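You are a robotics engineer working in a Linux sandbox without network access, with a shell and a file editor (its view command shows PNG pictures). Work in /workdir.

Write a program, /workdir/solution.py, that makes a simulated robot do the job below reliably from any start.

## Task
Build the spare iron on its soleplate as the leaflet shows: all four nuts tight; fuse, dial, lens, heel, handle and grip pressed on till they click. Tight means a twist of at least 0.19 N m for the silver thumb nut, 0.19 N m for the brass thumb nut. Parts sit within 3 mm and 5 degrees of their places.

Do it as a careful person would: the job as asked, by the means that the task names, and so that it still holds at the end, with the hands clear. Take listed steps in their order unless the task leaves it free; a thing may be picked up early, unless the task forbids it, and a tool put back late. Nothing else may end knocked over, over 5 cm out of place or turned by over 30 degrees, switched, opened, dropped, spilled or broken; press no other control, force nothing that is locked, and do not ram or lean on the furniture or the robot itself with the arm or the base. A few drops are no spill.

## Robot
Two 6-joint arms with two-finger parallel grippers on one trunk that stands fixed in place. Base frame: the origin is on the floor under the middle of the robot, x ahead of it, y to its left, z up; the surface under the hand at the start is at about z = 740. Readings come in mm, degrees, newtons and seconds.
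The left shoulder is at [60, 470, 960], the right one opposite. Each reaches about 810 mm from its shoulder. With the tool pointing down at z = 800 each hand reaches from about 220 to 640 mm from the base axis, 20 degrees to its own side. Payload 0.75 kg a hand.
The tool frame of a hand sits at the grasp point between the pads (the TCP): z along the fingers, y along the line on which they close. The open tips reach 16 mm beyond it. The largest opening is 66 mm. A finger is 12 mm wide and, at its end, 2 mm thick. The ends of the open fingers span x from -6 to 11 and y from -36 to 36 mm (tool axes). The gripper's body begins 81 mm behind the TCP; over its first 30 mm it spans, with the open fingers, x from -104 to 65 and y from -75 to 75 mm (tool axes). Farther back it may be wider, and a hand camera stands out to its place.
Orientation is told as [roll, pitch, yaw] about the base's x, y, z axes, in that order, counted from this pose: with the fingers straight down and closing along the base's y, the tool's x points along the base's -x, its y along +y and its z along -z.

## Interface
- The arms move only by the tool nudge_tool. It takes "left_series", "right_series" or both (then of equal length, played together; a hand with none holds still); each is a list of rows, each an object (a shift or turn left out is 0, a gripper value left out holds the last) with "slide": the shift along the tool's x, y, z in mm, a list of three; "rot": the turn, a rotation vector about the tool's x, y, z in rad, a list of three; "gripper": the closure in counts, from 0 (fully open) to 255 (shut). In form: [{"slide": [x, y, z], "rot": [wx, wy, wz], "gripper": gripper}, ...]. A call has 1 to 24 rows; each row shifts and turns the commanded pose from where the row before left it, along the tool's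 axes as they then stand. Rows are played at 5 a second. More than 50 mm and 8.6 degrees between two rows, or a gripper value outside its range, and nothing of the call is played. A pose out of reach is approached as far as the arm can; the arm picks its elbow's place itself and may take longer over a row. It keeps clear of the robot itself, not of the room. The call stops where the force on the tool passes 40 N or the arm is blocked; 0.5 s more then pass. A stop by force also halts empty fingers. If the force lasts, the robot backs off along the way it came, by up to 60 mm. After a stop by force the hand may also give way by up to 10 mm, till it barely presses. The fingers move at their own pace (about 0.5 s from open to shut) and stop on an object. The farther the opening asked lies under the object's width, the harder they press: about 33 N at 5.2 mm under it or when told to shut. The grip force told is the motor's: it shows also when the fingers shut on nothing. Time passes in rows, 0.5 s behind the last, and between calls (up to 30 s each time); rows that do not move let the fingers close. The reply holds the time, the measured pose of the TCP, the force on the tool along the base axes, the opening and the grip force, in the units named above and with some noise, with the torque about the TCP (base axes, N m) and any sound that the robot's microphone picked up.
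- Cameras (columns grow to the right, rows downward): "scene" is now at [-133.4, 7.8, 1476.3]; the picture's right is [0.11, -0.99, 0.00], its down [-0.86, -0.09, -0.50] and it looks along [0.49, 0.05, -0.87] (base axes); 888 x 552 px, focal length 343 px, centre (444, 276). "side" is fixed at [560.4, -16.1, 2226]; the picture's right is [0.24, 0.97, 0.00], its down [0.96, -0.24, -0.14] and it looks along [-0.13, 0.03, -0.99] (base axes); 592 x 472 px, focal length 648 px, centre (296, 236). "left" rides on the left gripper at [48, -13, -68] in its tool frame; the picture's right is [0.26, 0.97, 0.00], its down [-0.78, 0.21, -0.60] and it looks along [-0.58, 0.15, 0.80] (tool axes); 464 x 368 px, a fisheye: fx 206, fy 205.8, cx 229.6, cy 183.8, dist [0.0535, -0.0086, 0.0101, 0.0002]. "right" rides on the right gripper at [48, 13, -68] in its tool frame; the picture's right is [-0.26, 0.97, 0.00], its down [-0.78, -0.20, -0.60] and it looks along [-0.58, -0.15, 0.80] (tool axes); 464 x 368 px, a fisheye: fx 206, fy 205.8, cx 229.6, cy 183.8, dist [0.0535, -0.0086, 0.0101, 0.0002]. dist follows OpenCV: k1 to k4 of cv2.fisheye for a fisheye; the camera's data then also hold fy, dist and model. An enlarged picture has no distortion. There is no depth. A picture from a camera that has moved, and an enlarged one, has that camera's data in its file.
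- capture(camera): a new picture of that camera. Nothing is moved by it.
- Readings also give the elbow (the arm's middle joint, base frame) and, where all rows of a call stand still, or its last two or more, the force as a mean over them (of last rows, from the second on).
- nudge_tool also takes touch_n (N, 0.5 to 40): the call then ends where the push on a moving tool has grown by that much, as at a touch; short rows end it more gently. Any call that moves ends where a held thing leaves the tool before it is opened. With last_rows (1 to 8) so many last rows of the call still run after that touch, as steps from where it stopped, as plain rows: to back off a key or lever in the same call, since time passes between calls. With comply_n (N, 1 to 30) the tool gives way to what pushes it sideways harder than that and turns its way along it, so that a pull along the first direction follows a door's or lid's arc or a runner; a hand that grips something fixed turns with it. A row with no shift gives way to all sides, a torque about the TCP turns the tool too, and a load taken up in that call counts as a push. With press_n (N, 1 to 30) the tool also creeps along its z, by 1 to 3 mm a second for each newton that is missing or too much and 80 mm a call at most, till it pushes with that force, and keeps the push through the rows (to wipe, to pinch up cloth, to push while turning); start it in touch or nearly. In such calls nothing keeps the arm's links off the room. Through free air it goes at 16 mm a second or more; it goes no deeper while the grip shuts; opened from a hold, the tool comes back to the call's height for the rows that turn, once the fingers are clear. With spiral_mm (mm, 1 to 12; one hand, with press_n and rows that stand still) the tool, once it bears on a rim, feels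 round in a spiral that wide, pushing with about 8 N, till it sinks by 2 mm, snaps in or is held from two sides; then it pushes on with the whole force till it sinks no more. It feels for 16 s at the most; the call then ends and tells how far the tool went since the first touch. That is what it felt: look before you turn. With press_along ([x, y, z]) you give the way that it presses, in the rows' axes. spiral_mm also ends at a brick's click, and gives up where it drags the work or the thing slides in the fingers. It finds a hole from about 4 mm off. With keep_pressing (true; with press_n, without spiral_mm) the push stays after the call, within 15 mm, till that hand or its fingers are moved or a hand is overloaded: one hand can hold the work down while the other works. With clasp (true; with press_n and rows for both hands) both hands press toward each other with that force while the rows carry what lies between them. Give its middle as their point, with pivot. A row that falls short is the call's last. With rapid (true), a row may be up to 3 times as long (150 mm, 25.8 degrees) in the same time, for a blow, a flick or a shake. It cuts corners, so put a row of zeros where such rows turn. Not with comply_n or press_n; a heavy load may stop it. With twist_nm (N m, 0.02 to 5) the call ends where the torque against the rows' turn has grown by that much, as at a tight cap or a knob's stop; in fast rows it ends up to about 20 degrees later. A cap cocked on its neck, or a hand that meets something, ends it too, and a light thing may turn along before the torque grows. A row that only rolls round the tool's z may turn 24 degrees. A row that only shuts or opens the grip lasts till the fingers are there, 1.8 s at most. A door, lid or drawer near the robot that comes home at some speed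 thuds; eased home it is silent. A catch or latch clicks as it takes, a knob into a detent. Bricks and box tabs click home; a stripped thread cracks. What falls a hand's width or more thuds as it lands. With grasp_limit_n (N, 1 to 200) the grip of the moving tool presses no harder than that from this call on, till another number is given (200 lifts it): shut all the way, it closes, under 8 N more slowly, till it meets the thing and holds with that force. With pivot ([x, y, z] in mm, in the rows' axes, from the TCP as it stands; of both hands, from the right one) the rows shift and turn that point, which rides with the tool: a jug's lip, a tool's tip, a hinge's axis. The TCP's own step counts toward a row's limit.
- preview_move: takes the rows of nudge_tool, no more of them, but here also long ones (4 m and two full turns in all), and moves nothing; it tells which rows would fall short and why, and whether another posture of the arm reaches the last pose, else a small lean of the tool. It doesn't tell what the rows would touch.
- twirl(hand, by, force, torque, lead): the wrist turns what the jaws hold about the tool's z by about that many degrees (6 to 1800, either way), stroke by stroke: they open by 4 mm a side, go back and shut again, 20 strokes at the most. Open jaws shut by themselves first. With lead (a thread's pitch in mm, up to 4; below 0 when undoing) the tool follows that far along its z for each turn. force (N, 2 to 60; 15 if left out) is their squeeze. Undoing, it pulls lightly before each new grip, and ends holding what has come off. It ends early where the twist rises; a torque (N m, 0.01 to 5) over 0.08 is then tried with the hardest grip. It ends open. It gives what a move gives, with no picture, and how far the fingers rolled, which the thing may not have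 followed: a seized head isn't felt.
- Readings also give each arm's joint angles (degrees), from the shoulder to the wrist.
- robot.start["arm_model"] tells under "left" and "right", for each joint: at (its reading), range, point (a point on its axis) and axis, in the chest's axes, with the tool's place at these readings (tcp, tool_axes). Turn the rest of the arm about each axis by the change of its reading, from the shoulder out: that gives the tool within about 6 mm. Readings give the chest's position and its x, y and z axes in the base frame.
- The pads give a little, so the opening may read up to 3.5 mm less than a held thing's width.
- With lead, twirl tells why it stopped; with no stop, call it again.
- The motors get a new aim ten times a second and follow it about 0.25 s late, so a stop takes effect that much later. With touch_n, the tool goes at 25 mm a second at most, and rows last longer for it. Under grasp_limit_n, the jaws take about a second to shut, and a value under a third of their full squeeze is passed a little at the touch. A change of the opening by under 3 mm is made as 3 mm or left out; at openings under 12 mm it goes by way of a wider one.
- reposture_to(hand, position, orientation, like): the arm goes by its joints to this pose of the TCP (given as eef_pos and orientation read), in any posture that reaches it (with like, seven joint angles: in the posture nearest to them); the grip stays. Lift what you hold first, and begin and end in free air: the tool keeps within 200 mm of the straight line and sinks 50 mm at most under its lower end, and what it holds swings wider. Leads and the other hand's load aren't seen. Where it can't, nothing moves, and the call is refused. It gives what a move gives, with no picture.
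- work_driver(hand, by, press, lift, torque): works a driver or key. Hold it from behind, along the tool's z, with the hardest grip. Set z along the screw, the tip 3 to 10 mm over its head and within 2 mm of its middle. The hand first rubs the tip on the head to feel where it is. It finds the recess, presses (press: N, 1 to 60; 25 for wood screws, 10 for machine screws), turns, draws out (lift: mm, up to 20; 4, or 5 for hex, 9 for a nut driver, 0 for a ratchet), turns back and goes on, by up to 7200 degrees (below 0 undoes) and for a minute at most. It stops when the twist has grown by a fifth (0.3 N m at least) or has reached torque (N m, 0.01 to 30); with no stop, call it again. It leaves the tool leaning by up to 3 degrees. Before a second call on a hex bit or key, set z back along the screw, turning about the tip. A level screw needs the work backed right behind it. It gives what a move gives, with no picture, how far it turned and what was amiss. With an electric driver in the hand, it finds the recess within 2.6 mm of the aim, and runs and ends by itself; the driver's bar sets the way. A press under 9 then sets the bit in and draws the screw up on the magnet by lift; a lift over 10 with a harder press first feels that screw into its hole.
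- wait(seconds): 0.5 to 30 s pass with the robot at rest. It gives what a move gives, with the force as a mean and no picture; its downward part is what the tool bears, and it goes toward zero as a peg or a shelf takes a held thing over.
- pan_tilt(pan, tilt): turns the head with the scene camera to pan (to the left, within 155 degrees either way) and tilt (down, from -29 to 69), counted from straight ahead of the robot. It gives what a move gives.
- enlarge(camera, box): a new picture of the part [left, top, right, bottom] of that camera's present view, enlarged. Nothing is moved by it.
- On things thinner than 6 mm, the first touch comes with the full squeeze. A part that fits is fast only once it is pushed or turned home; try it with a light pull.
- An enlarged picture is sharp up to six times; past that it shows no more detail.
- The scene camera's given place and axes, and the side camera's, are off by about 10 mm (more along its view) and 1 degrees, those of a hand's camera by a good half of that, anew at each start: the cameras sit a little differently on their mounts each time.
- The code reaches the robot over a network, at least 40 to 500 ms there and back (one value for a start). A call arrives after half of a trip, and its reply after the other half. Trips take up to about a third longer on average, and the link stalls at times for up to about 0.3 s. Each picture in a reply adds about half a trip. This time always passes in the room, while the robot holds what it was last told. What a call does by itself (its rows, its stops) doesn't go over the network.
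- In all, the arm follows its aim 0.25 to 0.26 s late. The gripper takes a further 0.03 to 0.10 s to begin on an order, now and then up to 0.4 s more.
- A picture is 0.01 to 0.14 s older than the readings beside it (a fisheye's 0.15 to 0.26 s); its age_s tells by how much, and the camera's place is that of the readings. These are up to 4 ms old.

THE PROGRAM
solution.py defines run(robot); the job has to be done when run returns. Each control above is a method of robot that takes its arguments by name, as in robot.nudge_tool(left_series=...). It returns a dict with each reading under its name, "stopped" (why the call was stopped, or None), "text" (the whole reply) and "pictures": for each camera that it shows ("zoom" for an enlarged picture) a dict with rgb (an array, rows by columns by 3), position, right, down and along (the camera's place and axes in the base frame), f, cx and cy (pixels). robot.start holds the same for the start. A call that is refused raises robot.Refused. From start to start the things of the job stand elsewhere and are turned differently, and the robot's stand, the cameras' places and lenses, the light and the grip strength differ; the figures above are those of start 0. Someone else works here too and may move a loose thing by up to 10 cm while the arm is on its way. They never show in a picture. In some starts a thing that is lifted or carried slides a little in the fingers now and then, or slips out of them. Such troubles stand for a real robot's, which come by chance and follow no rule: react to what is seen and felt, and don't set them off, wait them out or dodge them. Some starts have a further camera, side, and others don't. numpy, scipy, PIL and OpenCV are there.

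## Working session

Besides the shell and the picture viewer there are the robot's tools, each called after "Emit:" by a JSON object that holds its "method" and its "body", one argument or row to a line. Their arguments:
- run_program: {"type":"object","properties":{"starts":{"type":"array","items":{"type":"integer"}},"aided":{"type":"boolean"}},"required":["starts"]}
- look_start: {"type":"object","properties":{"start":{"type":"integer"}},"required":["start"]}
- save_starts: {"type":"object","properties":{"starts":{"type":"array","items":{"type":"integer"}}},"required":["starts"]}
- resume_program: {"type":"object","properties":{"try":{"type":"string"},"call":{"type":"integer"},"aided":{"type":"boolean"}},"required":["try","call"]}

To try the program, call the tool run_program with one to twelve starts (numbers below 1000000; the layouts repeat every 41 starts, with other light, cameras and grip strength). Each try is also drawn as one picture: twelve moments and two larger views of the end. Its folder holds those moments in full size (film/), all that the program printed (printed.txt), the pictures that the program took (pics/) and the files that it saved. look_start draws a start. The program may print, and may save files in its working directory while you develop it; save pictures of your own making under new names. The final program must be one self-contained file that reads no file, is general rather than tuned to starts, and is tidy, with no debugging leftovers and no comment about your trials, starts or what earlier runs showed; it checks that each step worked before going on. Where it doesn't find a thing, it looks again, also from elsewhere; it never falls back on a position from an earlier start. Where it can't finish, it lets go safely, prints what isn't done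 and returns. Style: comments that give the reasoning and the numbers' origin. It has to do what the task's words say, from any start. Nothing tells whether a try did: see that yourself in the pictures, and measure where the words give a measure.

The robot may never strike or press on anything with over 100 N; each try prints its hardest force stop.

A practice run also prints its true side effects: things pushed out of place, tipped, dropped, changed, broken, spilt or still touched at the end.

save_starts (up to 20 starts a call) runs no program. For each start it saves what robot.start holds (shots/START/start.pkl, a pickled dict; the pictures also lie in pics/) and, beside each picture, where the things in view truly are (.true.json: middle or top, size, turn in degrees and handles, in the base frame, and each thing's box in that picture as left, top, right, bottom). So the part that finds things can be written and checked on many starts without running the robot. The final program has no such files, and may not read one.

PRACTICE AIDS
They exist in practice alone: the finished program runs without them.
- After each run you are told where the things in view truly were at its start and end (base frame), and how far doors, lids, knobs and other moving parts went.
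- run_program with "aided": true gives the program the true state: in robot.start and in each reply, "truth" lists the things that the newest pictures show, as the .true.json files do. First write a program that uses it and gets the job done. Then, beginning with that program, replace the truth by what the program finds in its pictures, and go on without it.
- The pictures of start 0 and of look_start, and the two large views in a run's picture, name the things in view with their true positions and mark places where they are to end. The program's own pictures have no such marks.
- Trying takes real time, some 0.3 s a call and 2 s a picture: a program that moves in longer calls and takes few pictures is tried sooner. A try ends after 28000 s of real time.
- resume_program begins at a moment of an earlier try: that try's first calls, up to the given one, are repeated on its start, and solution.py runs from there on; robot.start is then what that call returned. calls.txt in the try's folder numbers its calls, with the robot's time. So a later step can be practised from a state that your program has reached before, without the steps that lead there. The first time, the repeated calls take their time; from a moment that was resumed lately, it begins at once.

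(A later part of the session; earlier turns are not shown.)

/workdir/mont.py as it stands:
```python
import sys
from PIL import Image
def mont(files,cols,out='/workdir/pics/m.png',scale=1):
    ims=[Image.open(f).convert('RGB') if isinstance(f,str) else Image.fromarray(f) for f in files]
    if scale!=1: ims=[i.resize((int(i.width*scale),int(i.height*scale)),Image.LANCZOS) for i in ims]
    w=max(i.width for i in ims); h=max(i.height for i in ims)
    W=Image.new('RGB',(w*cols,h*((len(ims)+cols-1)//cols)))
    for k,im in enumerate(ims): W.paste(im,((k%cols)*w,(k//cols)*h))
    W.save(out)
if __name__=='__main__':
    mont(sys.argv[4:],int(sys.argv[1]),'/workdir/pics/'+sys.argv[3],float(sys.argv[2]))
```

```bash
cd /workdir; grep -h "width hood" runs/023_start*/notes.txt | awk '{print $6,$7}' | sort | uniq -c; echo; cut -c1-150 runs/023_start8/notes.txt | grep -v " hood" | head -64;  grep -o "heard[^|]*" runs/023_start*/spy.txt | sort | uniq -c
```

```text
      1 54.3 50.2
      2 54.4 50.2
      5 54.6 50.2
     11 54.7 51.3
      7 54.9 51.3
     14 55.0 51.3
      6 55.1 51.3
      1 55.2 51.3
      1 55.4 51.3
      1 56.0 52
      1 56.8 51.3

#22 t42 l calibrated left 4 [-1.9  0.9 -6.2]
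#34 t67 r calibrated right 4 [ 1.  -5.1 -6. ]
#34 t67 r STEP terminal block 
#34 t67 r route terminal block 0.8 0 8 False
#39 t78 l examine terminal block [1] sup 0.76 n466 step [-0.2  0.  -1.3] [ 0.5 -3.  -0.5]
#50 t88 l grasp terminal block -0.9 [-1.3 -0.3 -0.9] 66.0 [ -27.    58.5   54.   -22.4   57.2 -111.3]
#51 t90 l width terminal block 47.3 48
#53 t91 l hold terminal block [2] sup 0.85 n300 step [ 1.3 -0.2  0.7] [-0.2 -5.5  0.2]
#57 t94 l hold terminal block [3] sup 0.76 n548 step [0.  0.  0.2] [ 0.9 -0.1 -0. ]
#57 t94 l guide terminal block [4] sup 0.75 n397 step [-0.2 -0.1  0.1] [-0.  -0.  -0.1]
#67 t104 l entry terminal block 4.4 9.4 [-0.5 -0.6  4.4] 0.0
#70 t106 l seat terminal block 0.9 0.0 [0.6 0.9 0.9]
#75 t110 l examine terminal block [5] sup 0.79 n469 step [-1.   0.1 -0.2] [-0.   0.4 -0.5]
#75 t110 l check terminal block 1.2 0.8 0.7 True
#75 t110 l STEP fuse 
#75 t110 l route fuse 0.2 0 12 False
#79 t116 l examine fuse [6] sup 0.77 n370 step [-1.3  0.2  0.8] [-1.6  2.   1.6]
#83 t122 l examine fuse [7] sup 0.76 n369 step [ 0.2  0.2 -1.7] [-2.7 -3.6  1. ]
#83 t122 l route fuse 0.2 0 12 False
#88 t131 l examine fuse [8] sup 0.52 n389 step [-0.  -0.8  2.2] [-2.3 -1.  -1.4]
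#102 t144 l grasp fuse 0.8 [0.3 1.7 0.8] 45.7 [-13.4  47.1  73.1   7.   57.9 111.7]
#103 t146 l width fuse 23.3 23.7
#105 t147 l hold fuse [9] sup 0.71 n271 step [ 0.7 -0.7 -2.7] [5.5 2.  0.2]
#111 t161 l hold fuse [10] sup 0.55 n394 step [-0.4  0.  -1.1] [-0.8 -1.1  0.2]
#111 t161 l guide fuse [11] sup 0.61 n412 step [ 0.  -0.3 -0.3] [ 0. -0. -0.]
#117 t167 l entry fuse 3.1 5.7 [-1.8 -1.   3.1] 0.0
#119 t169 l seat fuse -1.0 0.0 [-0.3 -0.4 -1. ]
#120 t170 l push  12 [ 0.  -0.3 -1.9] [10.8  9.8 11.3] None False
#121 t171 l push  18 [-0.8 -1.1 -2. ] [-1.3 -0.7 12.4] None False
#122 t172 l push  24 [-1.  -1.3 -2.2] [-10.6 -10.   14. ] None False
#123 t173 l push  30 [-0.2 -1.1 -2.9] [12.5 11.2 18.2] None False
#128 t176 l examine fuse [12] sup 0.60 n292 step [-0.9  1.   2.1] [ 0.3  2.4 -0.3]
#128 t176 l check fuse 1.8 -0.8 2.7 False
#142 t199 l push  12 [-1.4  0.   1.1] [-7.9 -6.8  7.8] None False
#143 t200 l push  18 [ 0.1 -0.1  0.8] [12.5 10.6 16.8] None False
#144 t201 l push  24 [-0.4 -0.4  0.6] [ 4.   4.3 19.1] None False
#145 t202 l push  30 [-1.4 -1.   0.7] [-5.8 -4.  16. ] None False
#150 t205 l examine fuse [13] sup 0.73 n389 step [ 0.8 -0.6  3.6] [-2.4 -0.2  0.6]
#150 t205 l check fuse 0.9 2.8 3.3 False
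#165 t219 l push  12 [-0.9  0.3  1.3] [ 6.   6.6 14.3] None False
#166 t220 l push  18 [-1.4  0.1  1.3] [ 5.3  6.7 16.8] None False
#167 t221 l push  24 [-2.1 -0.5  1.3] [-0.3  1.2 18. ] None False
#168 t222 l push  30 [-2.2 -0.6  1.2] [ 7.6  8.  22.6] None False
#173 t225 l examine fuse [14] sup 0.75 n394 step [-0.4  0.  -0.4] [ 0.4 -1.  -0.1]
#173 t225 l check fuse 1.3 2.4 2.4 False
#187 t238 l push  12 [-1.   0.3  1.1] [11.3 10.9 13.8] None False
#188 t239 l push  18 [-1.7  0.1  1.1] [11.8 10.6 16.5] None False
#189 t240 l push  24 [-2.8 -0.5  0.9] [-2.4 -1.8 19. ] None False
#190 t241 l push  30 [-3.1 -0.7  0.8] [11.5 11.7 23.3] None False
#195 t244 l examine fuse [15] sup 0.73 n391 step [ 0.9 -0.   0.6] [-0.6 -1.5  0.1]
#195 t244 l check fuse 0.3 2.9 2.6 False
#206 t255 l push  12 [0.8 1.1 0.6] [13.3 10.2 15.3] None False
#207 t255 l push  18 [-0.3  0.7  0.9] [12.9 12.7 17.1] None False
#208 t256 l push  24 [-1.2  0.6  0.8] [12.9 13.  18.8] None False
#209 t257 l push  30 [-1.5  0.4  0.7] [-1.5  0.3 19.8] None False
#214 t261 l examine fuse [16] sup 0.70 n320 step [-0.9 -0.  -0. ] [-0.4 -0.2  0. ]
#214 t261 l check fuse 1.3 2.9 3.0 False
#224 t270 l push  12 [-1.   0.5  0.6] [-0.6  1.4 11.5] None False
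#225 t271 l push  18 [-1.   0.2  0.5] [12.9 12.3 15.9] None False
#226 t272 l push  24 [-1.7 -0.   0.7] [14.5 15.4 17. ] None False
#227 t273 l push  30 [-2.2 -0.2  0.6] [ 2.1  4.2 18.6] None False
#232 t276 l examine fuse [17] sup 0.68 n317 step [-0.1 -0.9 -1.8] [-0.1  0.1  0.2]
#232 t276 l check fuse 1.7 1.1 3.1 False
#245 t289 l push  12 [0.3 0.9 0.9] [ 0.9  0.3 12.3] None False
      1 runs/023_start3/spy.txt:heard: snap
      1 runs/023_start30/spy.txt:heard: snap
      1 runs/023_start8/spy.txt:heard: snap
```

```bash
cd /workdir; for s in 3 30 8; do grep -B1 "heard: snap" runs/023_start$s/spy.txt | cut -c1-420; done; echo; cut -c1-150 runs/023_start30/notes.txt | grep -v " hood" | sed -n 3,62p
```

```text
#435 nudge_tool {'right_series': 1}
   clock: 485.5 | left_force: [-0.2, -0.2, -0.4] | left_torque: [0.0, 0.01, 0.02] | left_width: 65.8 | left_finger_force: 0.0 | left_joint angles: [-16.0, -36.0, 0.0, 123.6, 0.0, 91.7, -15.9] | right_force: [-1.8, -1.4, 13.9] | right_torque: [0.39, -0.25, -0.09] | right_width: 38.4 | right_finger_force: 33.1 | right_joint angles: [48.2, 57.5, 0.0, 44.9, 12.2, 54.5, 142.5] | right joints allow a turn about the tool's 
#142 nudge_tool {'left_series': 1}
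   clock: 205.5 | left_force: [6.8, -6.0, 13.0] | left_torque: [0.08, -0.12, 0.11] | left_width: 12.9 | left_finger_force: 33.3 | left_joint angles: [42.1, 33.7, 0.0, 97.3, -29.3, 33.7, -117.5] | right_force: [1.3, 0.0, -0.5] | right_torque: [0.02, 0.01, -0.02] | right_width: 66.1 | right_finger_force: 0.1 | right_joint angles: [-16.3, -35.9, 0.0, 123.3, -0.3, 92.0, -16.4] | left joints allow a turn about the tool's 
#123 nudge_tool {'left_series': 1}
   clock: 172.7 | left_force: [11.2, -12.5, 18.2] | left_torque: [0.02, 0.18, 0.0] | left_width: 23.3 | left_finger_force: 31.2 | left_joint angles: [46.7, 61.8, 0.0, 37.1, 1.5, 74.2, 139.4] | right_force: [0.7, -0.4, 0.3] | right_torque: [-0.01, -0.01, 0.02] | right_width: 66.0 | right_finger_force: 0.0 | right_joint angles: [-16.2, -35.8, 0.0, 123.6, -0.1, 91.9, -16.0] | left joints allow a turn about the tool's z 

#38 t73 r STEP terminal block 
#38 t73 r route terminal block 5.8 0 72 [-119.8 -165.     9.4]
#43 t84 l examine terminal block [1] sup 0.75 n549 step [ 0.1  0.4 -0.7] [ 0.3 -0.8 -0.3]
#51 t93 l grasp terminal block -2.0 [-0.4  0.1 -2. ] 66.0 [ -19.1   59.8   50.   -10.9   67.  -102.4]
#52 t95 l width terminal block 47.2 48
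#54 t96 l hold terminal block [2] sup 0.78 n293 step [0.3 0.1 0.3] [-0.5 -0.1 -0.1]
#58 t100 l hold terminal block [3] sup 0.73 n586 step [ 0.1  0.  -0.1] [-0.2 -0.1  0. ]
#66 t110 l route terminal block 1.4 0 3 False
#71 t118 l examine terminal block [4] sup 0.81 n532 step [ 0.2 -0.  -0.5] [ 0.3  4.7 -0.1]
#78 t126 l grasp terminal block 0.2 [1.  0.7 0.2] 52.0 [-59.1  52.3  79.8  21.8  90.3  22.9]
#79 t128 l width terminal block 47.2 48
#81 t129 l hold terminal block [5] sup 0.80 n293 step [ 0.2 -0.1  0.6] [-0.1 -5.1 -0.1]
#86 t137 l hold terminal block [6] sup 0.73 n584 step [ 0.2 -0.1 -0.1] [-0.  -0.4 -0.1]
#86 t137 l guide terminal block [7] sup 0.62 n451 step [-0.  -0.1  0.1] [-0. -0. -0.]
#94 t145 l entry terminal block 4.1 9.4 [-0.3  0.3  4.1] 0.0
#96 t147 l seat terminal block 0.3 0.0 [-0.9  0.1  0.3]
#101 t151 l examine terminal block [8] sup 0.81 n592 step [ 1.3 -0.5  0.1] [-0.1 -0.6  0.2]
#101 t151 l check terminal block 0.6 0.4 0.5 True
#101 t151 l STEP fuse 
#101 t151 l route fuse 0.3 0 38 False
#105 t157 l examine fuse [9] sup 0.55 n395 step [-1.1  1.5 -2.7] [ 1.9 -0.4 -0.4]
#110 t165 l examine fuse [10] sup 0.66 n395 step [ 3.2 -1.3  3.4] [-2.5  1.4  6.7]
#110 t165 l route fuse 0.3 0 38 False
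#114 t170 l examine fuse [11] sup 0.60 n273 step [-1.6  0.1  1.5] [-3.   1.1 -1.6]
#120 t177 l grasp fuse -0.2 [ 0.4  1.1 -0.2] 35.7 [  -6.4   57.1   55.5  -17.3   62.5 -143.7]
#121 t178 l width fuse 13.3 13.7
#123 t179 l hold fuse [12] sup 0.70 n203 step [ 0.1  0.1 -0.5] [ 0.7 -0.2  2.2]
#129 t193 l hold fuse [13] sup 0.73 n307 step [-0.   0.2  0.1] [ 2.3 -0.2 -0.4]
#129 t193 l guide fuse [14] sup 0.77 n234 step [ 0.4 -0.1 -0. ] [0.  0.  0.1]
#138 t202 l entry fuse 2.1 5.7 [-0.3  0.2  2.1] 0.0
#140 t204 l seat fuse 1.6 0.0 [0.8 1.4 1.6]
#141 t205 l push  12 [0.3 1.2 1.3] [ 2.5  4.6 11.5] None False
#142 t206 l push  18 [-0.1  0.5  0.5] [ 6.1  6.7 13. ] None False
#143 t206 l push  24 [-0.4  0.4  0.3] [ 0.3  2.9 16.8] None False
#144 t208 l push  30 [-0.5  0.4  0.3] [ 3.5  4.9 20.3] None False
#149 t211 l examine fuse [15] sup 0.81 n266 step [-1.  -0.3  0.2] [ 0.6 -0.2 -0.4]
#149 t211 l check fuse 0.8 0.5 1.0 False
#161 t226 l push  12 [1.2 2.1 0.2] [ 6.3  8.2 12.2] None False
#162 t227 l push  18 [1.  2.  0.1] [ 8.  11.5 15.7] None False
#163 t227 l push  24 [0.9 1.9 0.1] [ 7.3  7.3 18.4] None False
#164 t228 l push  30 [0.8 1.7 0.1] [ 9.1 12.3 20.2] None False
#169 t232 l examine fuse [16] sup 0.62 n355 step [ 0.2 -0.4 -0.5] [-0.2 -3.  -0.2]
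#169 t232 l check fuse 0.9 -0.0 3.3 False
#183 t246 l push  12 [0.2 1.6 0.2] [ 3.3  6.9 12.9] None False
#184 t247 l push  18 [0.1 1.6 0.1] [ 2.   4.4 15.4] None False
#185 t248 l push  24 [-0.   1.5  0.1] [ 8.8 12.  19.6] None False
#186 t248 l push  30 [-0.   1.5 -0. ] [ 6.1  9.6 21.5] None False
#191 t252 l examine fuse [17] sup 0.68 n280 step [ 0.  -0.  -0.1] [-0.2  0.2  0.2]
#191 t252 l check fuse 1.0 -0.2 3.1 False
#204 t265 l push  12 [ 0.4  1.  -0.2] [ 3.2  4.2 12.8] None False
#205 t266 l push  18 [ 0.3  0.9 -0.2] [ 6.1  7.4 13.6] None False
#206 t266 l push  24 [ 0.1  0.7 -0.2] [-1.   0.2 15.3] None False
#207 t267 l push  30 [ 0.   0.7 -0.2] [ 5.4  7.9 21.6] None False
#212 t271 l examine fuse [18] sup 0.69 n281 step [ 0.1  0.  -0.1] [-0.2  0.2 -0. ]
#212 t271 l check fuse 0.9 -0.3 2.8 False
#225 t284 l push  12 [ 1.1  1.8 -0.2] [ 0.8  0.3 12.1] None False
#226 t284 l push  18 [ 0.3  1.1 -0. ] [ 1.5  1.4 12. ] None False
#227 t285 l push  24 [ 0.2  1.1 -0.1] [ 0.   0.7 15.7] None False
#228 t286 l push  30 [ 0.1  1.1 -0.1] [ 3.1  5.7 18.7] None False
#233 t290 l examine fuse [19] sup 0.67 n283 step [-0.2  0.   0. ] [-0.  -0.1 -0.1]
```

```bash
cd /workdir; cut -c1-150 runs/023_start3/notes.txt | grep -v " hood" | sed -n '/STEP thermo/,$p' | head -100
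```

```text
#163 t188 l STEP thermostat 
#163 t188 l route thermostat 0.3 0 40 False
#169 t204 l examine thermostat [16] sup 0.71 n468 step [ 0.8  0.4 -0.2] [ 0.2  0.1 -0.5]
#178 t212 l grasp thermostat -1.5 [ 0.4  0.6 -1.5] 47.6 [-17.3  55.5  61.1  15.4  47.2 141.5]
#179 t213 l width thermostat 24.8 25.6
#181 t214 l hold thermostat [17] sup 0.67 n277 step [ 0.2  0.1 -0.3] [-0.1  0.1 -0.4]
#185 t219 l hold thermostat [18] sup 0.61 n527 step [-0.2  0.2  1.1] [ 0.7  0.6 -0.1]
#185 t219 l guide thermostat [19] sup 0.67 n259 step [ 0.6  0.1 -0.1] [ 0.   0.  -0.1]
#205 t237 l entry thermostat 2.7 5.6 [-3.8 -1.5  2.7] 2.4
#207 t238 l seat thermostat 3.1 2.4 [-0.9  0.5  3.1]
#212 t242 l examine thermostat [20] sup 0.70 n474 step [-0.  -0.6 -0.7] [0.2 0.1 0.2]
#212 t242 l check thermostat 0.4 2.3 0.4 True
#216 t248 l examine thermostat [21] sup 0.57 n446 step [ 0.2 -0.2 -1.1] [-2.7  0.4 -0.3]
#216 t248 l check thermostat 0.1 1.2 2.5 True
#216 t248 l STEP skirt 
#216 t248 l route skirt 0.7 1 38 False
#221 t258 r examine skirt [22] sup 0.77 n504 step [1.3 0.3 0.1] [-0.1  0.3 -0. ]
#227 t264 r grasp skirt -1.0 [ 0.6  0.3 -1. ] 27.2 [20.8 43.9 84.7 32.5 48.8 79.8]
#228 t265 r width skirt 5.3 5.2
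#230 t267 r hold skirt [23] sup 0.76 n218 step [ 2.9 -1.2  1.3] [ 0.2  0.1 -1.8]
#234 t270 r hold skirt [24] sup 0.75 n397 step [ 0.3 -0.4  0.2] [ 0.2 -0.1 -0.3]
#239 t275 r hold skirt [25] sup 0.77 n397 step [ 0.2 -0.   0. ] [-0.1  0.  -0.1]
#239 t275 r guide skirt [26] sup 0.67 n323 step [0.1 0.1 0. ] [-0.   0.1  0.1]
#246 t281 r entry skirt 1.4 6.0 [0.3 1.3 1.4] 0.0
#247 t282 r seat skirt -0.3 0.0 [-0.5  1.7 -0.3]
#252 t286 r examine skirt [27] sup 0.62 n264 step [ 0.4 -0.9 -0.8] [0.3 0.4 0.3]
#252 t286 r check skirt 0.7 -1.0 1.1 True
#402 t0 - STEP dial 
#402 t0 - route dial 0.4 1 351 False
#406 t455 r examine dial [35] sup 0.71 n474 step [ 0.4 -1.   0.3] [ 0.2  0.5 -0.6]
#413 t463 r grasp dial -1.3 [ 0.5 -0.3 -1.3] 61.4 [  8.   44.4  82.3  -3.   69.9 -49.2]
#414 t464 r width dial 38.4 39.4
#416 t466 r hold dial [36] sup 0.71 n300 step [-0.3  0.3  1.4] [-0.  -0.4  0.3]
#421 t473 r hold dial [37] sup 0.67 n524 step [0.1 0.1 0.3] [ 0.3  0.3 -0. ]
#421 t473 r guide dial [38] sup 0.00 n0 step [0. 0. 0.] [0. 0. 0.]
#429 t481 r entry dial 1.9 8.0 [0.4 1.3 1.9] 0.0
#432 t483 r seat dial 1.3 0.0 [0.2 1.8 1.3]
#433 t484 r push  12 [0.2 1.5 0.9] [-12.6  12.4  13.8] None False
#434 t485 r push  18 [1.5 0.5 0.7] [-11.9  11.2  14.3] None False
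#435 t486 r push  24 [ 2.5 -0.9 -0.1] [ 1.4 -1.8 13.9] None False
#436 t486 r push  30 [ 2.8 -1.4 -0.3] [-11.7  10.8  20.7] None False
#441 t490 r examine dial [39] sup 0.67 n486 step [-1.4 -0.6  0. ] [ 0.3  0.1 -0.1]
#441 t490 r check dial 2.0 -0.2 0.3 False
#455 t504 r push  12 [-0.1  0.7 -2.1] [-12.3  10.2  14.1] None False
#456 t505 r push  18 [ 0.9  0.3 -2. ] [-5.   3.2 14.6] None False
#457 t506 r push  24 [ 2.1 -0.  -2.2] [-14.2  10.8  17.9] None False
#458 t506 r push  30 [ 2.2 -0.  -2.3] [-7.5  6.4 21. ] None False
#463 t510 r examine dial [40] sup 0.82 n489 step [-0.6 -0.   0.6] [-0.3  0.1 -0.4]
#463 t510 r check dial 1.5 0.3 0.5 False
#474 t520 r push  12 [ 0.9  0.1 -2.1] [ 0.5 -0.6 11.9] None False
#475 t521 r push  18 [ 1.1 -0.2 -2.3] [-4.6  4.3 15.8] None False
#476 t522 r push  24 [ 1.9 -0.3 -2.4] [-14.5  10.7  18.5] None False
#477 t522 r push  30 [ 2.1 -0.6 -2.4] [-9.9  6.7 21.8] None False
#482 t526 r examine dial [41] sup 0.82 n484 step [ 0.2 -0.2  0.3] [-0.1  0.3  0.2]
#482 t526 r check dial 1.8 0.6 0.3 False
#494 t537 r push  12 [-0.2  0.8 -2.5] [-13.1   9.   12.6] None False
#495 t538 r push  18 [ 0.2  0.4 -2.7] [-12.1   8.3  15.6] None False
#496 t538 r push  24 [ 0.9 -0.2 -2.7] [-11.3   9.3  18.3] None False
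#497 t539 r push  30 [ 1.8 -0.5 -2.5] [-19.5  13.5  22.2] None False
#502 t543 r examine dial [42] sup 0.82 n486 step [-0.1 -0.1 -0.1] [-0.1 -0.1 -0.2]
#502 t543 r check dial 1.9 0.5 0.5 False
#516 t555 r push  12 [-0.3  0.9 -1.9] [-12.4  10.   12.5] None False
#517 t556 r push  18 [ 0.2  0.4 -2.1] [-13.2   9.1  14.6] None False
#518 t557 r push  24 [ 1.   0.1 -2.2] [-8.6  8.2 17.4] None False
#519 t558 r push  30 [ 1.4 -0.2 -2.2] [-20.2  14.7  20.8] None False
#524 t561 r examine dial [43] sup 0.82 n485 step [ 0.2 -0.2  0.1] [ 0.1  0.3 -0.3]
#524 t561 r check dial 2.1 0.6 0.8 False
#535 t571 r push  12 [-1.1  0.5 -2.1] [-11.2   7.1  12.3] None False
#536 t572 r push  18 [ 0.6 -0.1 -1.8] [-15.1  10.6  14.1] None False
#537 t573 r push  24 [ 1.1 -0.3 -1.7] [-15.6  10.7  17.5] None False
#538 t574 r push  30 [ 2.9 -1.7 -1.5] [ 4.8 -2.5 17.6] None False
#543 t577 r examine dial [44] sup 0.83 n486 step [ 0.2 -0.2  0.3] [-0.1 -0.2  0.2]
#543 t577 r check dial 2.3 0.9 0.6 False
#553 t586 r push  12 [ 0.8  0.1 -1.9] [ 7.4 -5.7 11.1] None False
#554 t587 r push  18 [ 0.8 -0.2 -2.4] [-12.7   8.5  16.1] None False
#555 t588 r push  24 [ 1.2 -0.5 -2.4] [-16.6  11.5  18.6] None False
#556 t589 r push  30 [ 1.4 -1.  -2.4] [-13.7   9.6  21.3] None False
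#561 t593 r examine dial [45] sup 0.82 n481 step [ 0.1 -0.1 -0. ] [0.1 0.1 0.2]
#561 t593 r check dial 2.5 0.9 0.4 False
#574 t604 r push  12 [ 0.7  0.5 -2. ] [-15.3  10.   12.1] None False
#575 t605 r push  18 [ 1.5 -0.  -1.6] [-16.7  12.3  15.4] None False
#576 t606 r push  24 [ 2.3 -0.3 -1.8] [-15.1  10.7  17.9] None False
#577 t607 r push  30 [ 2.4 -0.3 -1.8] [-11.7   9.6  19.8] None False
#582 t611 r examine dial [46] sup 0.82 n489 step [-0.5  0.2 -0.2] [-0.1 -0.1  0.7]
#582 t611 r check dial 2.1 0.7 0.5 False
#593 t621 r push  12 [-0.2  0.8 -1.7] [-1.7  1.6 12.5] None False
#594 t622 r push  18 [ 0.1  0.4 -1.7] [-15.1  11.   16.7] None False
#595 t623 r push  24 [ 1.1 -0.1 -1.7] [-13.    9.6  17.7] None False
#596 t623 r push  30 [ 1.7 -0.4 -1.7] [-2.3  3.  19.9] None False
#601 t627 r examine dial [47] sup 0.83 n487 step [-0.  -0.1  0. ] [ 0.1 -0.1 -0.7]
#601 t627 r check dial 2.1 0.7 0.5 False
#614 t639 r push  12 [ 0.   0.8 -2.1] [-12.1   8.3  12.2] None False
#615 t640 r push  18 [ 0.7  0.1 -2.2] [-11.2   8.1  14.7] None False
#616 t640 r push  24 [ 1.5 -0.4 -1.9] [-16.5  11.2  19.1] None False
#617 t641 r push  30 [ 2.  -0.5 -2. ] [-19.8  14.   20.7] None False
#622 t645 r examine dial [48] sup 0.82 n485 step [ 0.6 -0.1  0.1] [-0.2  0.  -0. ]
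#622 t645 r check dial 2.6 0.8 0.6 False
#627 t657 r examine dial [49] sup 0.74 n469 step [ 1.4 -0.1 -0.4] [ 0.7 -0.2 -0.1]
#627 t657 r check dial 3.6 0.4 0.6 False
#632 t666 r examine dial [50] sup 0.78 n473 step [-1.4  0.1  0. ] [-0.7 -0.  -0.2]
```

```bash
cd /workdir; f(){ cut -c1-${4:-140} runs/023_start$1/notes.txt | sed -n "/STEP $2/,\$p" | head -$3; echo; }; f 24 term 36; f 9 term 44; f 2 press 62 170
```

```text
#33 t76 r STEP terminal block 
#33 t76 r route terminal block 2.3 0 5 False
#38 t88 l examine terminal block [1] sup 0.09 n600 step [ 2.6 -5.8  1.4] [ 0.1 -0.2 -5.6]
#38 t88 l trial terminal block [2] sup 0.21 n243 step [0.7 0.1 0.1] [ 5.  -1.7 -1.4]
#42 t95 l examine terminal block [3] sup 0.08 n534 step [-1.7 10.8 -1.8] [-6.6  2.  -3. ]
#42 t95 l trial terminal block [4] sup 0.29 n300 step [-0.7 -2.2  0.4] [-7.6  1.3  1.2]
#46 t101 l examine terminal block [5] sup 0.07 n531 step [ 0.2 -0.3  0.7] [-0.4 -1.4  0.4]
#46 t101 l trial terminal block [6] sup 0.17 n294 step [0.5 1.5 0.4] [ 3.8 -2.5 -2.4]
#50 t109 l examine terminal block [7] sup 0.05 n474 step [-3.5  4.8 -4.4] [-0.7  0.8 -5.6]
#50 t109 l trial terminal block [8] sup 0.30 n298 step [-0.5 -0.8  0.6] [10.8  0.1  0.8]
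#50 t109 l TROUBLE terminal block the terminal block is not where it was
#52 t0 - found terminal block [-244.6  103.7   18.3] [-0.  0.  1.] 0.8
#52 t0 - route terminal block 0.9 0 6 False
#57 t126 l examine terminal block [9] sup 0.83 n566 step [-0.1  0.5 -0.9] [0.7 1.5 1.6]
#62 t133 l grasp terminal block 18.5 [ 0.8  1.4 18.5] 56.0 [-31.8  54.2  65.6  41.   44.1  97.9]
#62 t133 l TROUBLE terminal block something is in the way of the fingers at the terminal block
#65 t0 - found terminal block [-244.6  103.8   18.3] [-0.  0.  1.] 0.8
#65 t0 - route terminal block 0.9 0 6 False
#70 t150 l examine terminal block [10] sup 0.81 n570 step [ 0.2  0.5 -0.9] [0.5 1.6 1.7]
#74 t156 l grasp terminal block 18.4 [ 1.4  2.1 18.4] 56.0 [-31.8  54.4  65.2  40.5  44.2  98.6]
#74 t156 l TROUBLE terminal block something is in the way of the fingers at the terminal block
#77 t0 - found terminal block [-244.6  104.3   18.1] [ 0. -0.  1.] 0.8
#77 t0 - route terminal block 0.9 0 6 False
#82 t173 l examine terminal block [11] sup 0.83 n565 step [ 0.   0.3 -0.8] [0.5 1.3 1.3]
#88 t181 l grasp terminal block 18.3 [ 0.6  2.5 18.3] 56.0 [-31.6  54.4  65.1  40.3  44.2  98.9]
#88 t181 l TROUBLE terminal block something is in the way of the fingers at the terminal block
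#91 t0 - found terminal block [-244.4  104.5   18.2] [-0.  0.  1.] 0.8
#91 t0 - route terminal block 0.7 0 21 False
#96 t198 l examine terminal block [12] sup 0.85 n493 step [-0.   0.2 -0.6] [-0.8  1.   1.4]
#103 t208 l grasp terminal block 18.3 [ 1.   2.  18.3] 56.0 [-29.5  55.9  58.6  26.1  49.6 113.1]
#103 t208 l TROUBLE terminal block something is in the way of the fingers at the terminal block
#106 t0 - found terminal block [-244.4  104.8   18.1] [ 0. -0.  1.] 0.8
#106 t0 - route terminal block 0.7 0 8 False
#111 t224 l examine terminal block [13] sup 0.85 n495 step [ 0.2  0.2 -0.8] [-0.7  0.9  1.2]
#117 t233 l grasp terminal block 17.9 [ 1.   2.3 17.9] 56.0 [-29.5  56.   58.4  26.3  49.5 113.4]
#117 t233 l TROUBLE terminal block something is in the way of the fingers at the terminal block

#38 t74 r STEP terminal block 
#38 t74 r route terminal block 0.6 0 10 False
#43 t85 l examine terminal block [1] sup 0.04 n533 step [ 1.7  4.  -0.1] [-0.  -0.1 -2.5]
#43 t85 l trial terminal block [2] sup 0.04 n295 step [ 0.4  0.3 -0. ] [-0.6 -1.  -0.7]
#47 t92 l examine terminal block [3] sup 0.02 n542 step [-0.1 -0.1 -0. ] [-0.1 -0.1  1.2]
#47 t92 l trial terminal block [4] sup 0.22 n275 step [0.2 1.1 0.2] [14.   1.7  1.6]
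#51 t98 l examine terminal block [5] sup 0.01 n534 step [-0.5  1.   0.1] [-0.  0. -0.]
#51 t98 l trial terminal block [6] sup 0.03 n244 step [-0.3  0.3  0. ] [-1.2 -0.5 -0.2]
#55 t105 l examine terminal block [7] sup 0.03 n532 step [0.8 1.2 0.1] [-0.1  0.1 -0.4]
#55 t105 l trial terminal block [8] sup 0.08 n294 step [-0.6 -0.6 -0. ] [ 1.8 -0.4 -4.5]
#55 t105 l TROUBLE terminal block the terminal block is not where it was
#58 t0 - found terminal block [-255.8   68.9   18.1] [-0.1 -0.   1. ] 0.8
#58 t0 - route terminal block 0.5 0 10 False
#62 t118 l examine terminal block [9] sup 0.79 n531 step [-0.8 -0.4  0.1] [-2.1  4.6  0.4]
#69 t126 l grasp terminal block -1.1 [-0.9 -0.4 -1.1] 66.0 [ -18.2   49.9   71.1  -17.    45.8 -122.6]
#70 t128 l width terminal block 47.2 48
#72 t129 l hold terminal block [10] sup 0.77 n300 step [0.4 0.2 0.3] [ 0.1 -0.5  0.2]
#76 t133 l hold terminal block [11] sup 0.74 n600 step [0.2 0.1 0.3] [ 0.5 -1.1 -0.1]
#76 t133 l guide terminal block [12] sup 0.74 n345 step [-0.   0.   0.1] [-0.  0.  0.]
#84 t142 l entry terminal block 4.7 9.4 [-0.4  0.1  4.7] 0.1
#88 t146 l seat terminal block 0.7 0.1 [-0.1  0.7  0.7]
#93 t150 l examine terminal block [13] sup 0.76 n455 step [ 0.4 -0.6 -1.2] [-0.6  0.4 -0.3]
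#93 t150 l check terminal block 0.3 -0.4 0.7 True
#93 t150 l STEP fuse 
#93 t150 l route fuse 6.0 0 66 [-106.5 -171.     6.8]
#97 t157 l examine fuse [14] sup 0.66 n403 step [-0.9  0.9 -0.8] [3.9 2.2 0.7]
#97 t157 l route fuse 6.0 0 68 [-106.5 -171.     6.8]
#102 t167 l examine fuse [15] sup 0.79 n310 step [ 0.8 -0.2  0.7] [ 2.  -2.8  0.3]
#111 t178 l grasp fuse 0.5 [0.5 1.7 0.5] 45.7 [-20.4  59.5  55.8  25.9  41.2 121.7]
#112 t179 l width fuse 23.5 23.7
#114 t181 l hold fuse [16] sup 0.55 n272 step [-0.3  2.  -1.6] [1.3 1.9 1.9]
#118 t186 l hold fuse [17] sup 0.77 n386 step [-0.5 -0.2  1.1] [-2.5  3.2 -0.3]
#128 t197 l route fuse 1.2 0 2 False
#132 t202 l examine fuse [18] sup 0.74 n413 step [ 2.6 -0.2 -0.1] [ 1.9 -0.9  3.7]
#142 t214 l grasp fuse -0.1 [ 0.1  1.4 -0.1] 45.7 [-36.6  51.   78.1 -38.7  68.7 130.1]
#143 t215 l width fuse 23.5 23.7
#145 t217 l hold fuse [19] sup 0.75 n277 step [-0.9  1.7  0.2] [-2.2  0.1 -0.6]
#150 t228 l hold fuse [20] sup 0.62 n400 step [ 0.5 -0.2 -1.4] [0.8 1.5 0.5]
#150 t228 l guide fuse [21] sup 0.60 n197 step [0.2 0.2 0. ] [ 0.  -0.  -0.1]
#158 t237 l entry fuse 2.7 5.7 [-0.2  0.4  2.7] 0.0
#159 t238 l seat fuse -0.5 0.0 [-0.9 -0.2 -0.5]
#160 t239 l push  12 [-0.6  0.1 -1.1] [ 0.9  5.2 10.5] None False
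#161 t240 l push  18 [-0.5  0.4 -1.4] [ 1.7  4.6 14.9] None False
#162 t240 l push  24 [-0.5  0.5 -1.5] [ 1.8  6.6 16.5] None False

#122 t142 l STEP pressure plate 
#122 t142 l route pressure plate 8.7 0 127 [-520.2 -108.6    0. ]
#126 t149 l examine pressure plate [11] sup 0.72 n591 step [-0.3  0.3 -0.1] [ 0.2 -0.1  0.1]
#133 t155 l grasp pressure plate 0.4 [0.6 0.1 0.4] 55.0 [-8.3 58.4 58.3 -2.3 29.8  0.9]
#134 t156 l width pressure plate 32.7 33
#136 t158 l hold pressure plate [12] sup 0.48 n262 step [0.1 0.2 0.6] [ 0.5 -0.  -0.3]
#138 t160 l TROUBLE pressure plate the arm was stopped on its way (stopped in row 4 (left hand): the force on the tool passed its limit at 40 N (the readings are from aft
#141 t163 l TROUBLE pressure plate the arm was stopped on its way (stopped in row 4 (left hand): the force on the tool passed its limit at 40 N (the readings are from aft
#146 t169 l hold pressure plate [13] sup 0.58 n536 step [-1.7  0.3 -2.6] [ 2.3 10.7  0.4]
#151 t175 l route pressure plate 1.4 0 53 False
#155 t181 l examine pressure plate [14] sup 0.67 n598 step [ 2.3  3.  -1.2] [ 1.1 -0.3  0.1]
#163 t188 l grasp pressure plate 0.0 [-0.3  2.   0. ] 66.0 [ 1.7 51.8 74.1  5.1 88.   6.6]
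#164 t189 l width pressure plate 55.8 56.5
#166 t191 l hold pressure plate [15] sup 0.64 n297 step [ 0.2 -1.2 -0.4] [-0.3 -0.1  0.5]
#170 t196 l hold pressure plate [16] sup 0.65 n593 step [-0.2  0.  -0.1] [ 0.2 -0.1 -0.1]
#170 t196 l guide pressure plate [17] sup 0.72 n123 step [0.2 0.5 0. ] [ 0.  -0.  -0.1]
#176 t201 l entry pressure plate 40.2 50.4 [-2.1 -1.6 40.2] 0.0
#181 t205 l seat pressure plate 0.3 0.0 [-0.5  0.2  0.3]
#186 t208 l examine pressure plate [18] sup 0.63 n578 step [ 0.5 -0.5  0.7] [ 1.2 -1.7  0.2]
#186 t208 l check pressure plate 0.3 1.0 2.0 True
#186 t208 l STEP terminal block 
#186 t208 l route terminal block 3.8 0 38 False
#192 t222 l nobench  
#192 t222 l examine terminal block [19] sup 0.37 n560 step [ -5.7 -20.2   4.1] [ 4.6 -3.9  2.1]
#192 t222 l trial terminal block [20] sup 0.47 n245 step [ 2.2 -1.  -2.2] [-3.3 -5.1 -1.7]
#192 t222 l route terminal block 1.5 0 21 False
#198 t236 l nobench  
#198 t236 l examine terminal block [21] sup 0.42 n474 step [-0.1 -0.2 -1.9] [-0.7 -0.3  0.2]
#198 t236 l trial terminal block [22] sup 0.84 n300 step [-0.2  0.6  0.9] [ 0.1 -0.  -1.7]
#198 t236 l route terminal block 1.7 0 21 False
#202 t240 l examine terminal block [23] sup 0.82 n474 step [-0.2  0.4  0.7] [ 0.2  0.1 -0. ]
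#211 t248 l grasp terminal block -0.3 [ 0.2  0.7 -0.3] 66.0 [-17.3  66.2  39.5 -28.1  69.8 -98.8]
#212 t249 l width terminal block 47.4 48
#214 t251 l hold terminal block [24] sup 0.82 n300 step [-1.6  0.1 -0.2] [ 0.4  0.5 -0. ]
#218 t253 l hold terminal block [25] sup 0.75 n566 step [ 0.   0.  -1.7] [ 0.5 -0.1  0.2]
#218 t253 l guide terminal block [26] sup 0.69 n370 step [-0.3 -0.3  0.2] [ 0.1 -0.1 -0.1]
#225 t259 l entry terminal block 2.3 9.4 [-1.3 -0.4  2.3] 0.0
#226 t260 l seat terminal block 0.3 0.0 [-0.1  0.8  0.3]
#231 t264 l examine terminal block [27] sup 0.79 n476 step [ 0.9 -0.1  0.1] [ 0.2  0.3 -0.2]
#231 t264 l check terminal block 0.7 0.4 0.5 True
#231 t264 l STEP thermostat 
#231 t264 l route thermostat 1.4 0 6 False
#235 t267 l examine thermostat [28] sup 0.02 n463 step [-0.1 -0.4 -0. ] [0.2 0.3 0.6]
#235 t267 l trial thermostat [29] sup 0.13 n284 step [-1.1 -0.5 -0. ] [-3.5 -1.8  1.4]
#239 t272 l nobench  
#239 t272 l examine thermostat [30] sup 0.07 n521 step [-6.3 -4.9 -0.4] [ 1.  -0.5  1.8]
#239 t272 l trial thermostat [31] sup 0.16 n249 step [-0.5 -0.6 -0. ] [-5.2 -1.7  0.9]
#243 t278 l nobench  
#243 t278 l examine thermostat [32] sup 0.05 n509 step [-1.9 -2.1 -0. ] [ 0.6 -0.3  1.3]
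#243 t278 l trial thermostat [33] sup 0.15 n272 step [0.7 1.1 0. ] [ 0.1 -0.5  1.9]
#247 t284 l examine thermostat [34] sup 0.02 n488 step [-0.4 -1.4 -0. ] [-0.4 -0.1  1.8]
#247 t284 l trial thermostat [35] sup 0.16 n289 step [ 0.9 -0.2 -0.1] [ 2.4  3.8 -6.6]
#247 t284 l TROUBLE thermostat the thermostat is not where it was
#249 t0 - found thermostat [-297.    40.    28.3] [-0.  0.  1.] 0.7
#249 t0 - route thermostat 1.4 0 6 False
#253 t295 l examine thermostat [36] sup 0.75 n467 step [-0.  -0.7 -0.4] [-0.8 -1.  -0. ]
#265 t305 l grasp thermostat 0.3 [-0.3  0.9  0.3] 53.8 [ -7.9  44.2  87.4 -49.1  42.9 -84.4]
#266 t307 l width thermostat 30.9 31.8
#268 t308 l hold thermostat [37] sup 0.67 n287 step [-0.9 -0.4 -0.2] [-0.1  0.6  0.2]
#272 t312 l hold thermostat [38] sup 0.66 n537 step [ 0.2  0.1 -1. ] [ 0.8 -0.1 -0.3]
#272 t312 l guide thermostat [39] sup 0.51 n250 step [-0.8 -0.2 -0.5] [ 0.  0. -0.]
#279 t319 l entry thermostat -1.0 5.6 [-0.5  0.5 -1. ] 0.0
```

```bash
cd /workdir; cat dev/fits.py; ls runs/023_start24/pics | head -60 | tr '\n' ' '; sed -n '/^#136 /,/^#143 /p' runs/023_start2/spy.txt | cut -c1-900 | sed 's/right_[^|]*|//g; s/left joints allow[^|]*|//; s/right joints allow[^|]*|//'
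```

```text
import sys; sys.path.insert(0,'/workdir')
from mont import mont
import numpy as np, cv2, os
from PIL import Image
# fits.py out run n n n ... (run may change: token containing 'start')
out=sys.argv[1]; ims=[]; size=int(os.environ.get('SZ',464))
for a in sys.argv[2:]:
    if 'start' in a: run=a; continue
    f='/workdir/runs/%s/'%run+('fits/%03d.jpg'%int(a) if a.isdigit() else a)
    im=Image.open(f).convert('RGB'); im=im.resize((int(im.width*size/im.height),size)); ims.append(np.array(im))
mont(ims,int(os.environ.get('COLS',4)),'/workdir/pics/%s.png'%out)
000_left.json 000_left.png 000_right.json 000_right.png 000_scene.json 000_scene.png 000_side.json 000_side.png 005_scene.json 005_scene.png 006_zoom.json 006_zoom.png 007_zoom.json 007_zoom.png 008_zoom.json 008_zoom.png 009_zoom.json 009_zoom.png 010_zoom.json 010_zoom.png 011_zoom.json 011_zoom.png 012_zoom.json 012_zoom.png 015_left.json 015_left.png 018_left.json 018_left.png 020_left.json 020_left.png 023_left.json 023_left.png 026_left.json 026_left.png 031_right.json 031_right.png 034_right.json 034_right.png 037_right.json 037_right.png 039_right.json 039_right.png 042_right.json 042_right.png 048_zoom.json 048_zoom.png 049_left.json 049_left.png 053_zoom.json 053_zoom.png 054_left.json 054_left.png 058_zoom.json 058_zoom.png 059_left.json 059_left.png 063_zoom.json 063_zoom.png 064_left.json 064_left.png #136 enlarge {'camera': 'left', 'box': [68, 0, 368, 300]}
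#137 nudge_tool {'left_series': 23}
   clock: 159.3 | left_force: [-10.5, 1.1, -0.1] | left_torque: [-0.04, 0.31, 0.03] | left_width: 33.0 | left_finger_force: 30.7 | left_joint angles: [8.2, 56.6, 0.0, 58.0, 1.2, 40.9, 1.2] |       stops so far: 1, the hardest at 40 N | stopped in row 4 (left hand): the force on the tool passed its limit at 40 N (the readings are from after the stop); the commanded pose is now the measured one
#138 reposture_to {'hand': 'left', 'position': [699.0522174912766, 374.59689178212375, 788.8174241566186], 'orientation': [-1.890071104323052, -26.488581424600202, -5.860209779681227], 'like': [8.2, 56.6, 0.0, 58.0, 1.2, 40.9, 1.2]}
   clock: 160.0 | left_force: [-0.2, 0.2, -1.9] | left_torque: [-0.03, 0.03, 0.04] | left_width: 33.0 | left_finger_force: 31.5 | left_joint angles: [8.2, 56.6, 0.0, 58.0, 1.2, 40.9, 1.2] |      stops so far: 1, the hardest at 40 N
#139 nudge_tool {'left_series': 3}
   clock: 161.2 | left_force: [9.9, -2.0, -13.2] | left_torque: [-0.01, -0.37, 0.19] | left_width: 33.0 | left_finger_force: 31.6 | left_joint angles: [8.2, 56.6, 0.0, 58.1, 1.1, 42.2, 1.6] |       stops so far: 1, the hardest at 40 N
#140 nudge_tool {'left_series': 17}
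   clock: 162.5 | left_force: [-15.6, 1.5, 0.8] | left_torque: [0.08, 0.29, 0.0] | left_width: 33.0 | left_finger_force: 31.2 | left_joint angles: [8.3, 55.4, 0.0, 59.0, 0.9, 46.4, 2.4] |       stops so far: 2, the hardest at 40 N | stopped in row 4 (left hand): the force on the tool passed its limit at 40 N (the readings are from after the stop); the commanded pose is now the measured one
#141 reposture_to {'hand': 'left', 'position': [679.601891950636, 377.8861079857685, 787.6859195230384], 'orientation': [-1.8203877862478162, -21.0811518994524, -4.957939509587994], 'like': [8.3, 55.4, 0.0, 59.0, 0.9, 46.4, 2.4]}
   clock: 163.3 | left_force: [12.5, -1.8, -1.2] | left_torque: [0.27, 0.23, 0.12] | left_width: 33.0 | left_finger_force: 31.0 | left_joint angles: [8.3, 55.5, 0.0, 59.3, 0.9, 46.0, 2.3] |      stops so far: 2, the hardest at 40 N
#142 nudge_tool {'left_series': 4}
   clock: 164.6 | left_force: [6.1, -0.1, -10.2] | left_torque: [-0.11, -0.24, 0.02] | left_width: 33.0 | left_finger_force: 31.0 | left_joint angles: [8.2, 54.1, 0.0, 59.3, 0.9, 48.7, 2.3] |       stops so far: 2, the hardest at 40 N
#143 nudge_tool {'left_series': 17}
```

View /workdir/runs/023_start2/film.png

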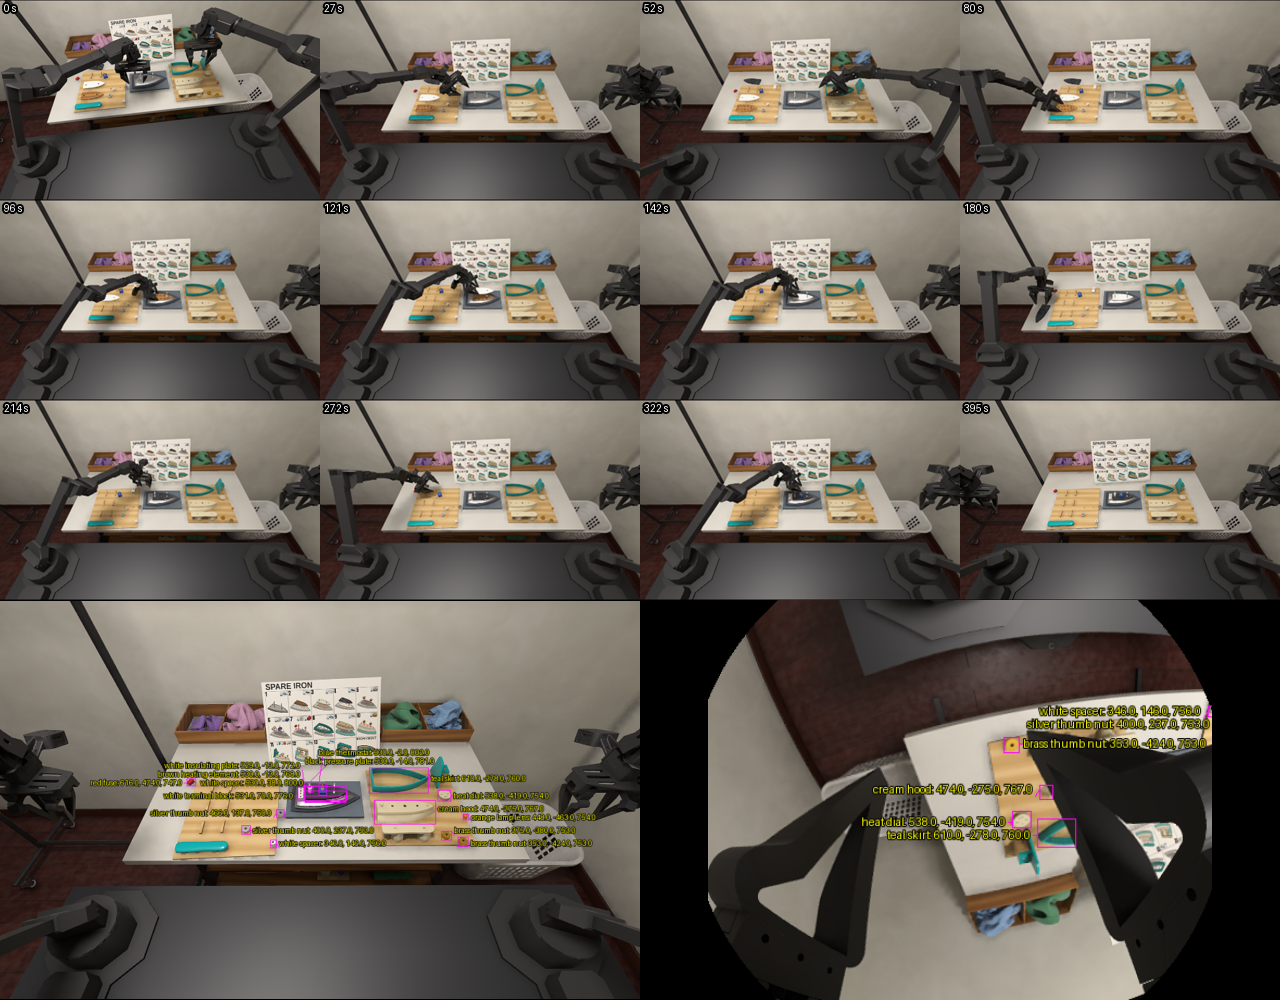

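```bash
cd /workdir; ls runs/023_start2/pics | grep png | sed -n '28,48p' | tr '\n' ' '; sed -n '/^#125 /,/^#137 /p' runs/023_start2/spy.txt | grep -o "^#.*\|left_joint angles[^|]*\|left_force[^|]*" | tr '\n' ' ' | sed 's/#/\n#/g'; grep -n "^PEGS\|^RACKS\|^BOARDS" -A4 src/20_models.py | cut -c1-200
```

```text
063_left.png 085_zoom.png 086_left.png 090_zoom.png 091_left.png 104_zoom.png 107_zoom.png 108_left.png 141_zoom.png 142_left.png 145_zoom.png 146_left.png 157_zoom.png 168_zoom.png 169_left.png 178_zoom.png 179_left.png 191_zoom.png 194_zoom.png 195_left.png 211_zoom.png 
#125 enlarge {'camera': 'left', 'box': [109, 0, 371, 262]} 
#126 capture {'camera': 'left'} 
#127 nudge_tool {'left_series': 5} left_force: [-13.8, 1.8, 4.2]  left_joint angles: [8.3, 57.3, 0.0, 58.3, 2.1, 31.3, -0.5]  
#128 nudge_tool {'left_series': 1} left_force: [-14.1, 3.1, 3.4]  left_joint angles: [8.4, 57.6, 0.0, 58.3, 1.4, 30.8, 0.3]  
#129 nudge_tool {'left_series': 1} left_force: [-16.0, 2.4, 3.9]  left_joint angles: [8.4, 58.2, 0.0, 58.1, 1.4, 30.5, 0.3]  
#130 nudge_tool {'left_series': 1} left_force: [-9.5, 1.4, 3.9]  left_joint angles: [8.4, 58.4, 0.0, 58.1, 1.4, 29.9, 0.3]  
#131 nudge_tool {'left_series': 1} left_force: [-12.7, 1.4, 5.0]  left_joint angles: [8.4, 58.5, 0.0, 58.1, 2.0, 29.9, -0.1]  
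#132 nudge_tool {'left_series': 1} left_force: [-13.0, 0.8, 3.0]  left_joint angles: [8.3, 58.6, 0.0, 58.1, 2.3, 30.0, -1.0]  
#133 nudge_tool {'left_series': 1} left_force: [-17.7, 2.2, 6.1]  left_joint angles: [8.3, 58.6, 0.0, 58.0, 2.3, 30.0, -1.0]  
#134 nudge_tool {'left_series': 2} left_force: [4.8, -1.3, -0.4]  left_joint angles: [8.3, 58.6, 0.0, 58.0, 2.3, 30.0, -1.0]  
#135 nudge_tool {'left_series': 4} left_force: [14.6, -2.7, -15.8]  left_joint angles: [8.3, 57.9, 0.0, 58.0, 2.1, 33.5, -0.9]  
#136 enlarge {'camera': 'left', 'box': [68, 0, 368, 300]} 
#137 nudge_tool {'left_series': 23} 38:BOARDS = (box(-455.4, -156.1, -184.9, 144.8, 0.7, 7.65).painted(WOOD), box(154.3, 453.6, -184.9, 144.8, 0.7, 7.65).painted(WOOD))
39-BENCH = JIG + SOLE + BOARDS[0] + BOARDS[1]
40-# What stands on the boards: rails for the grip and the plates, and the heel's post; pegs for the spacers and the heel.
41-RAILS = [box(x - 4, x + 4, y - half, y + half, 8, 16) for x in (-390.7, -325.3)
42-         for y, half in ((-155.5, 16), (-78.5, 23.5), (9, 23.5), (96, 23.5))]
43:RACKS = sum(RAILS[1:], RAILS[0]).painted(WOOD), box(403.5, 429.5, 72, 107, 8, 56.2).painted(WOOD)
44-HEEL_POST = np.array([419.2, 89.4, 56.2])
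45:PEGS = peg(2.7, 8, 16, -250.5, -35) + peg(2.7, 8, 16, -190.5, -35), peg(3.5, 56.2, 63, *HEEL_POST[:2])
46-TABLE = (-600, 600, -232, 313)
47-# Behind the table's free part stand trays of cloths, and between them an A3 leaflet leans back by 30 degrees.
48-TRAYS = box(-700, 700, 313, 345, 0, 70) + box(-700, 700, 345, 480, 0, 150)
49-LEAFLET = (box(-210, 210, 0, 297, -3, 0) + mark(rectangle(-202, 202, 9, 262), 0)).moved(shift(0, 0, 2) @ rot_x(rad(60))).painted(WHITE)
```

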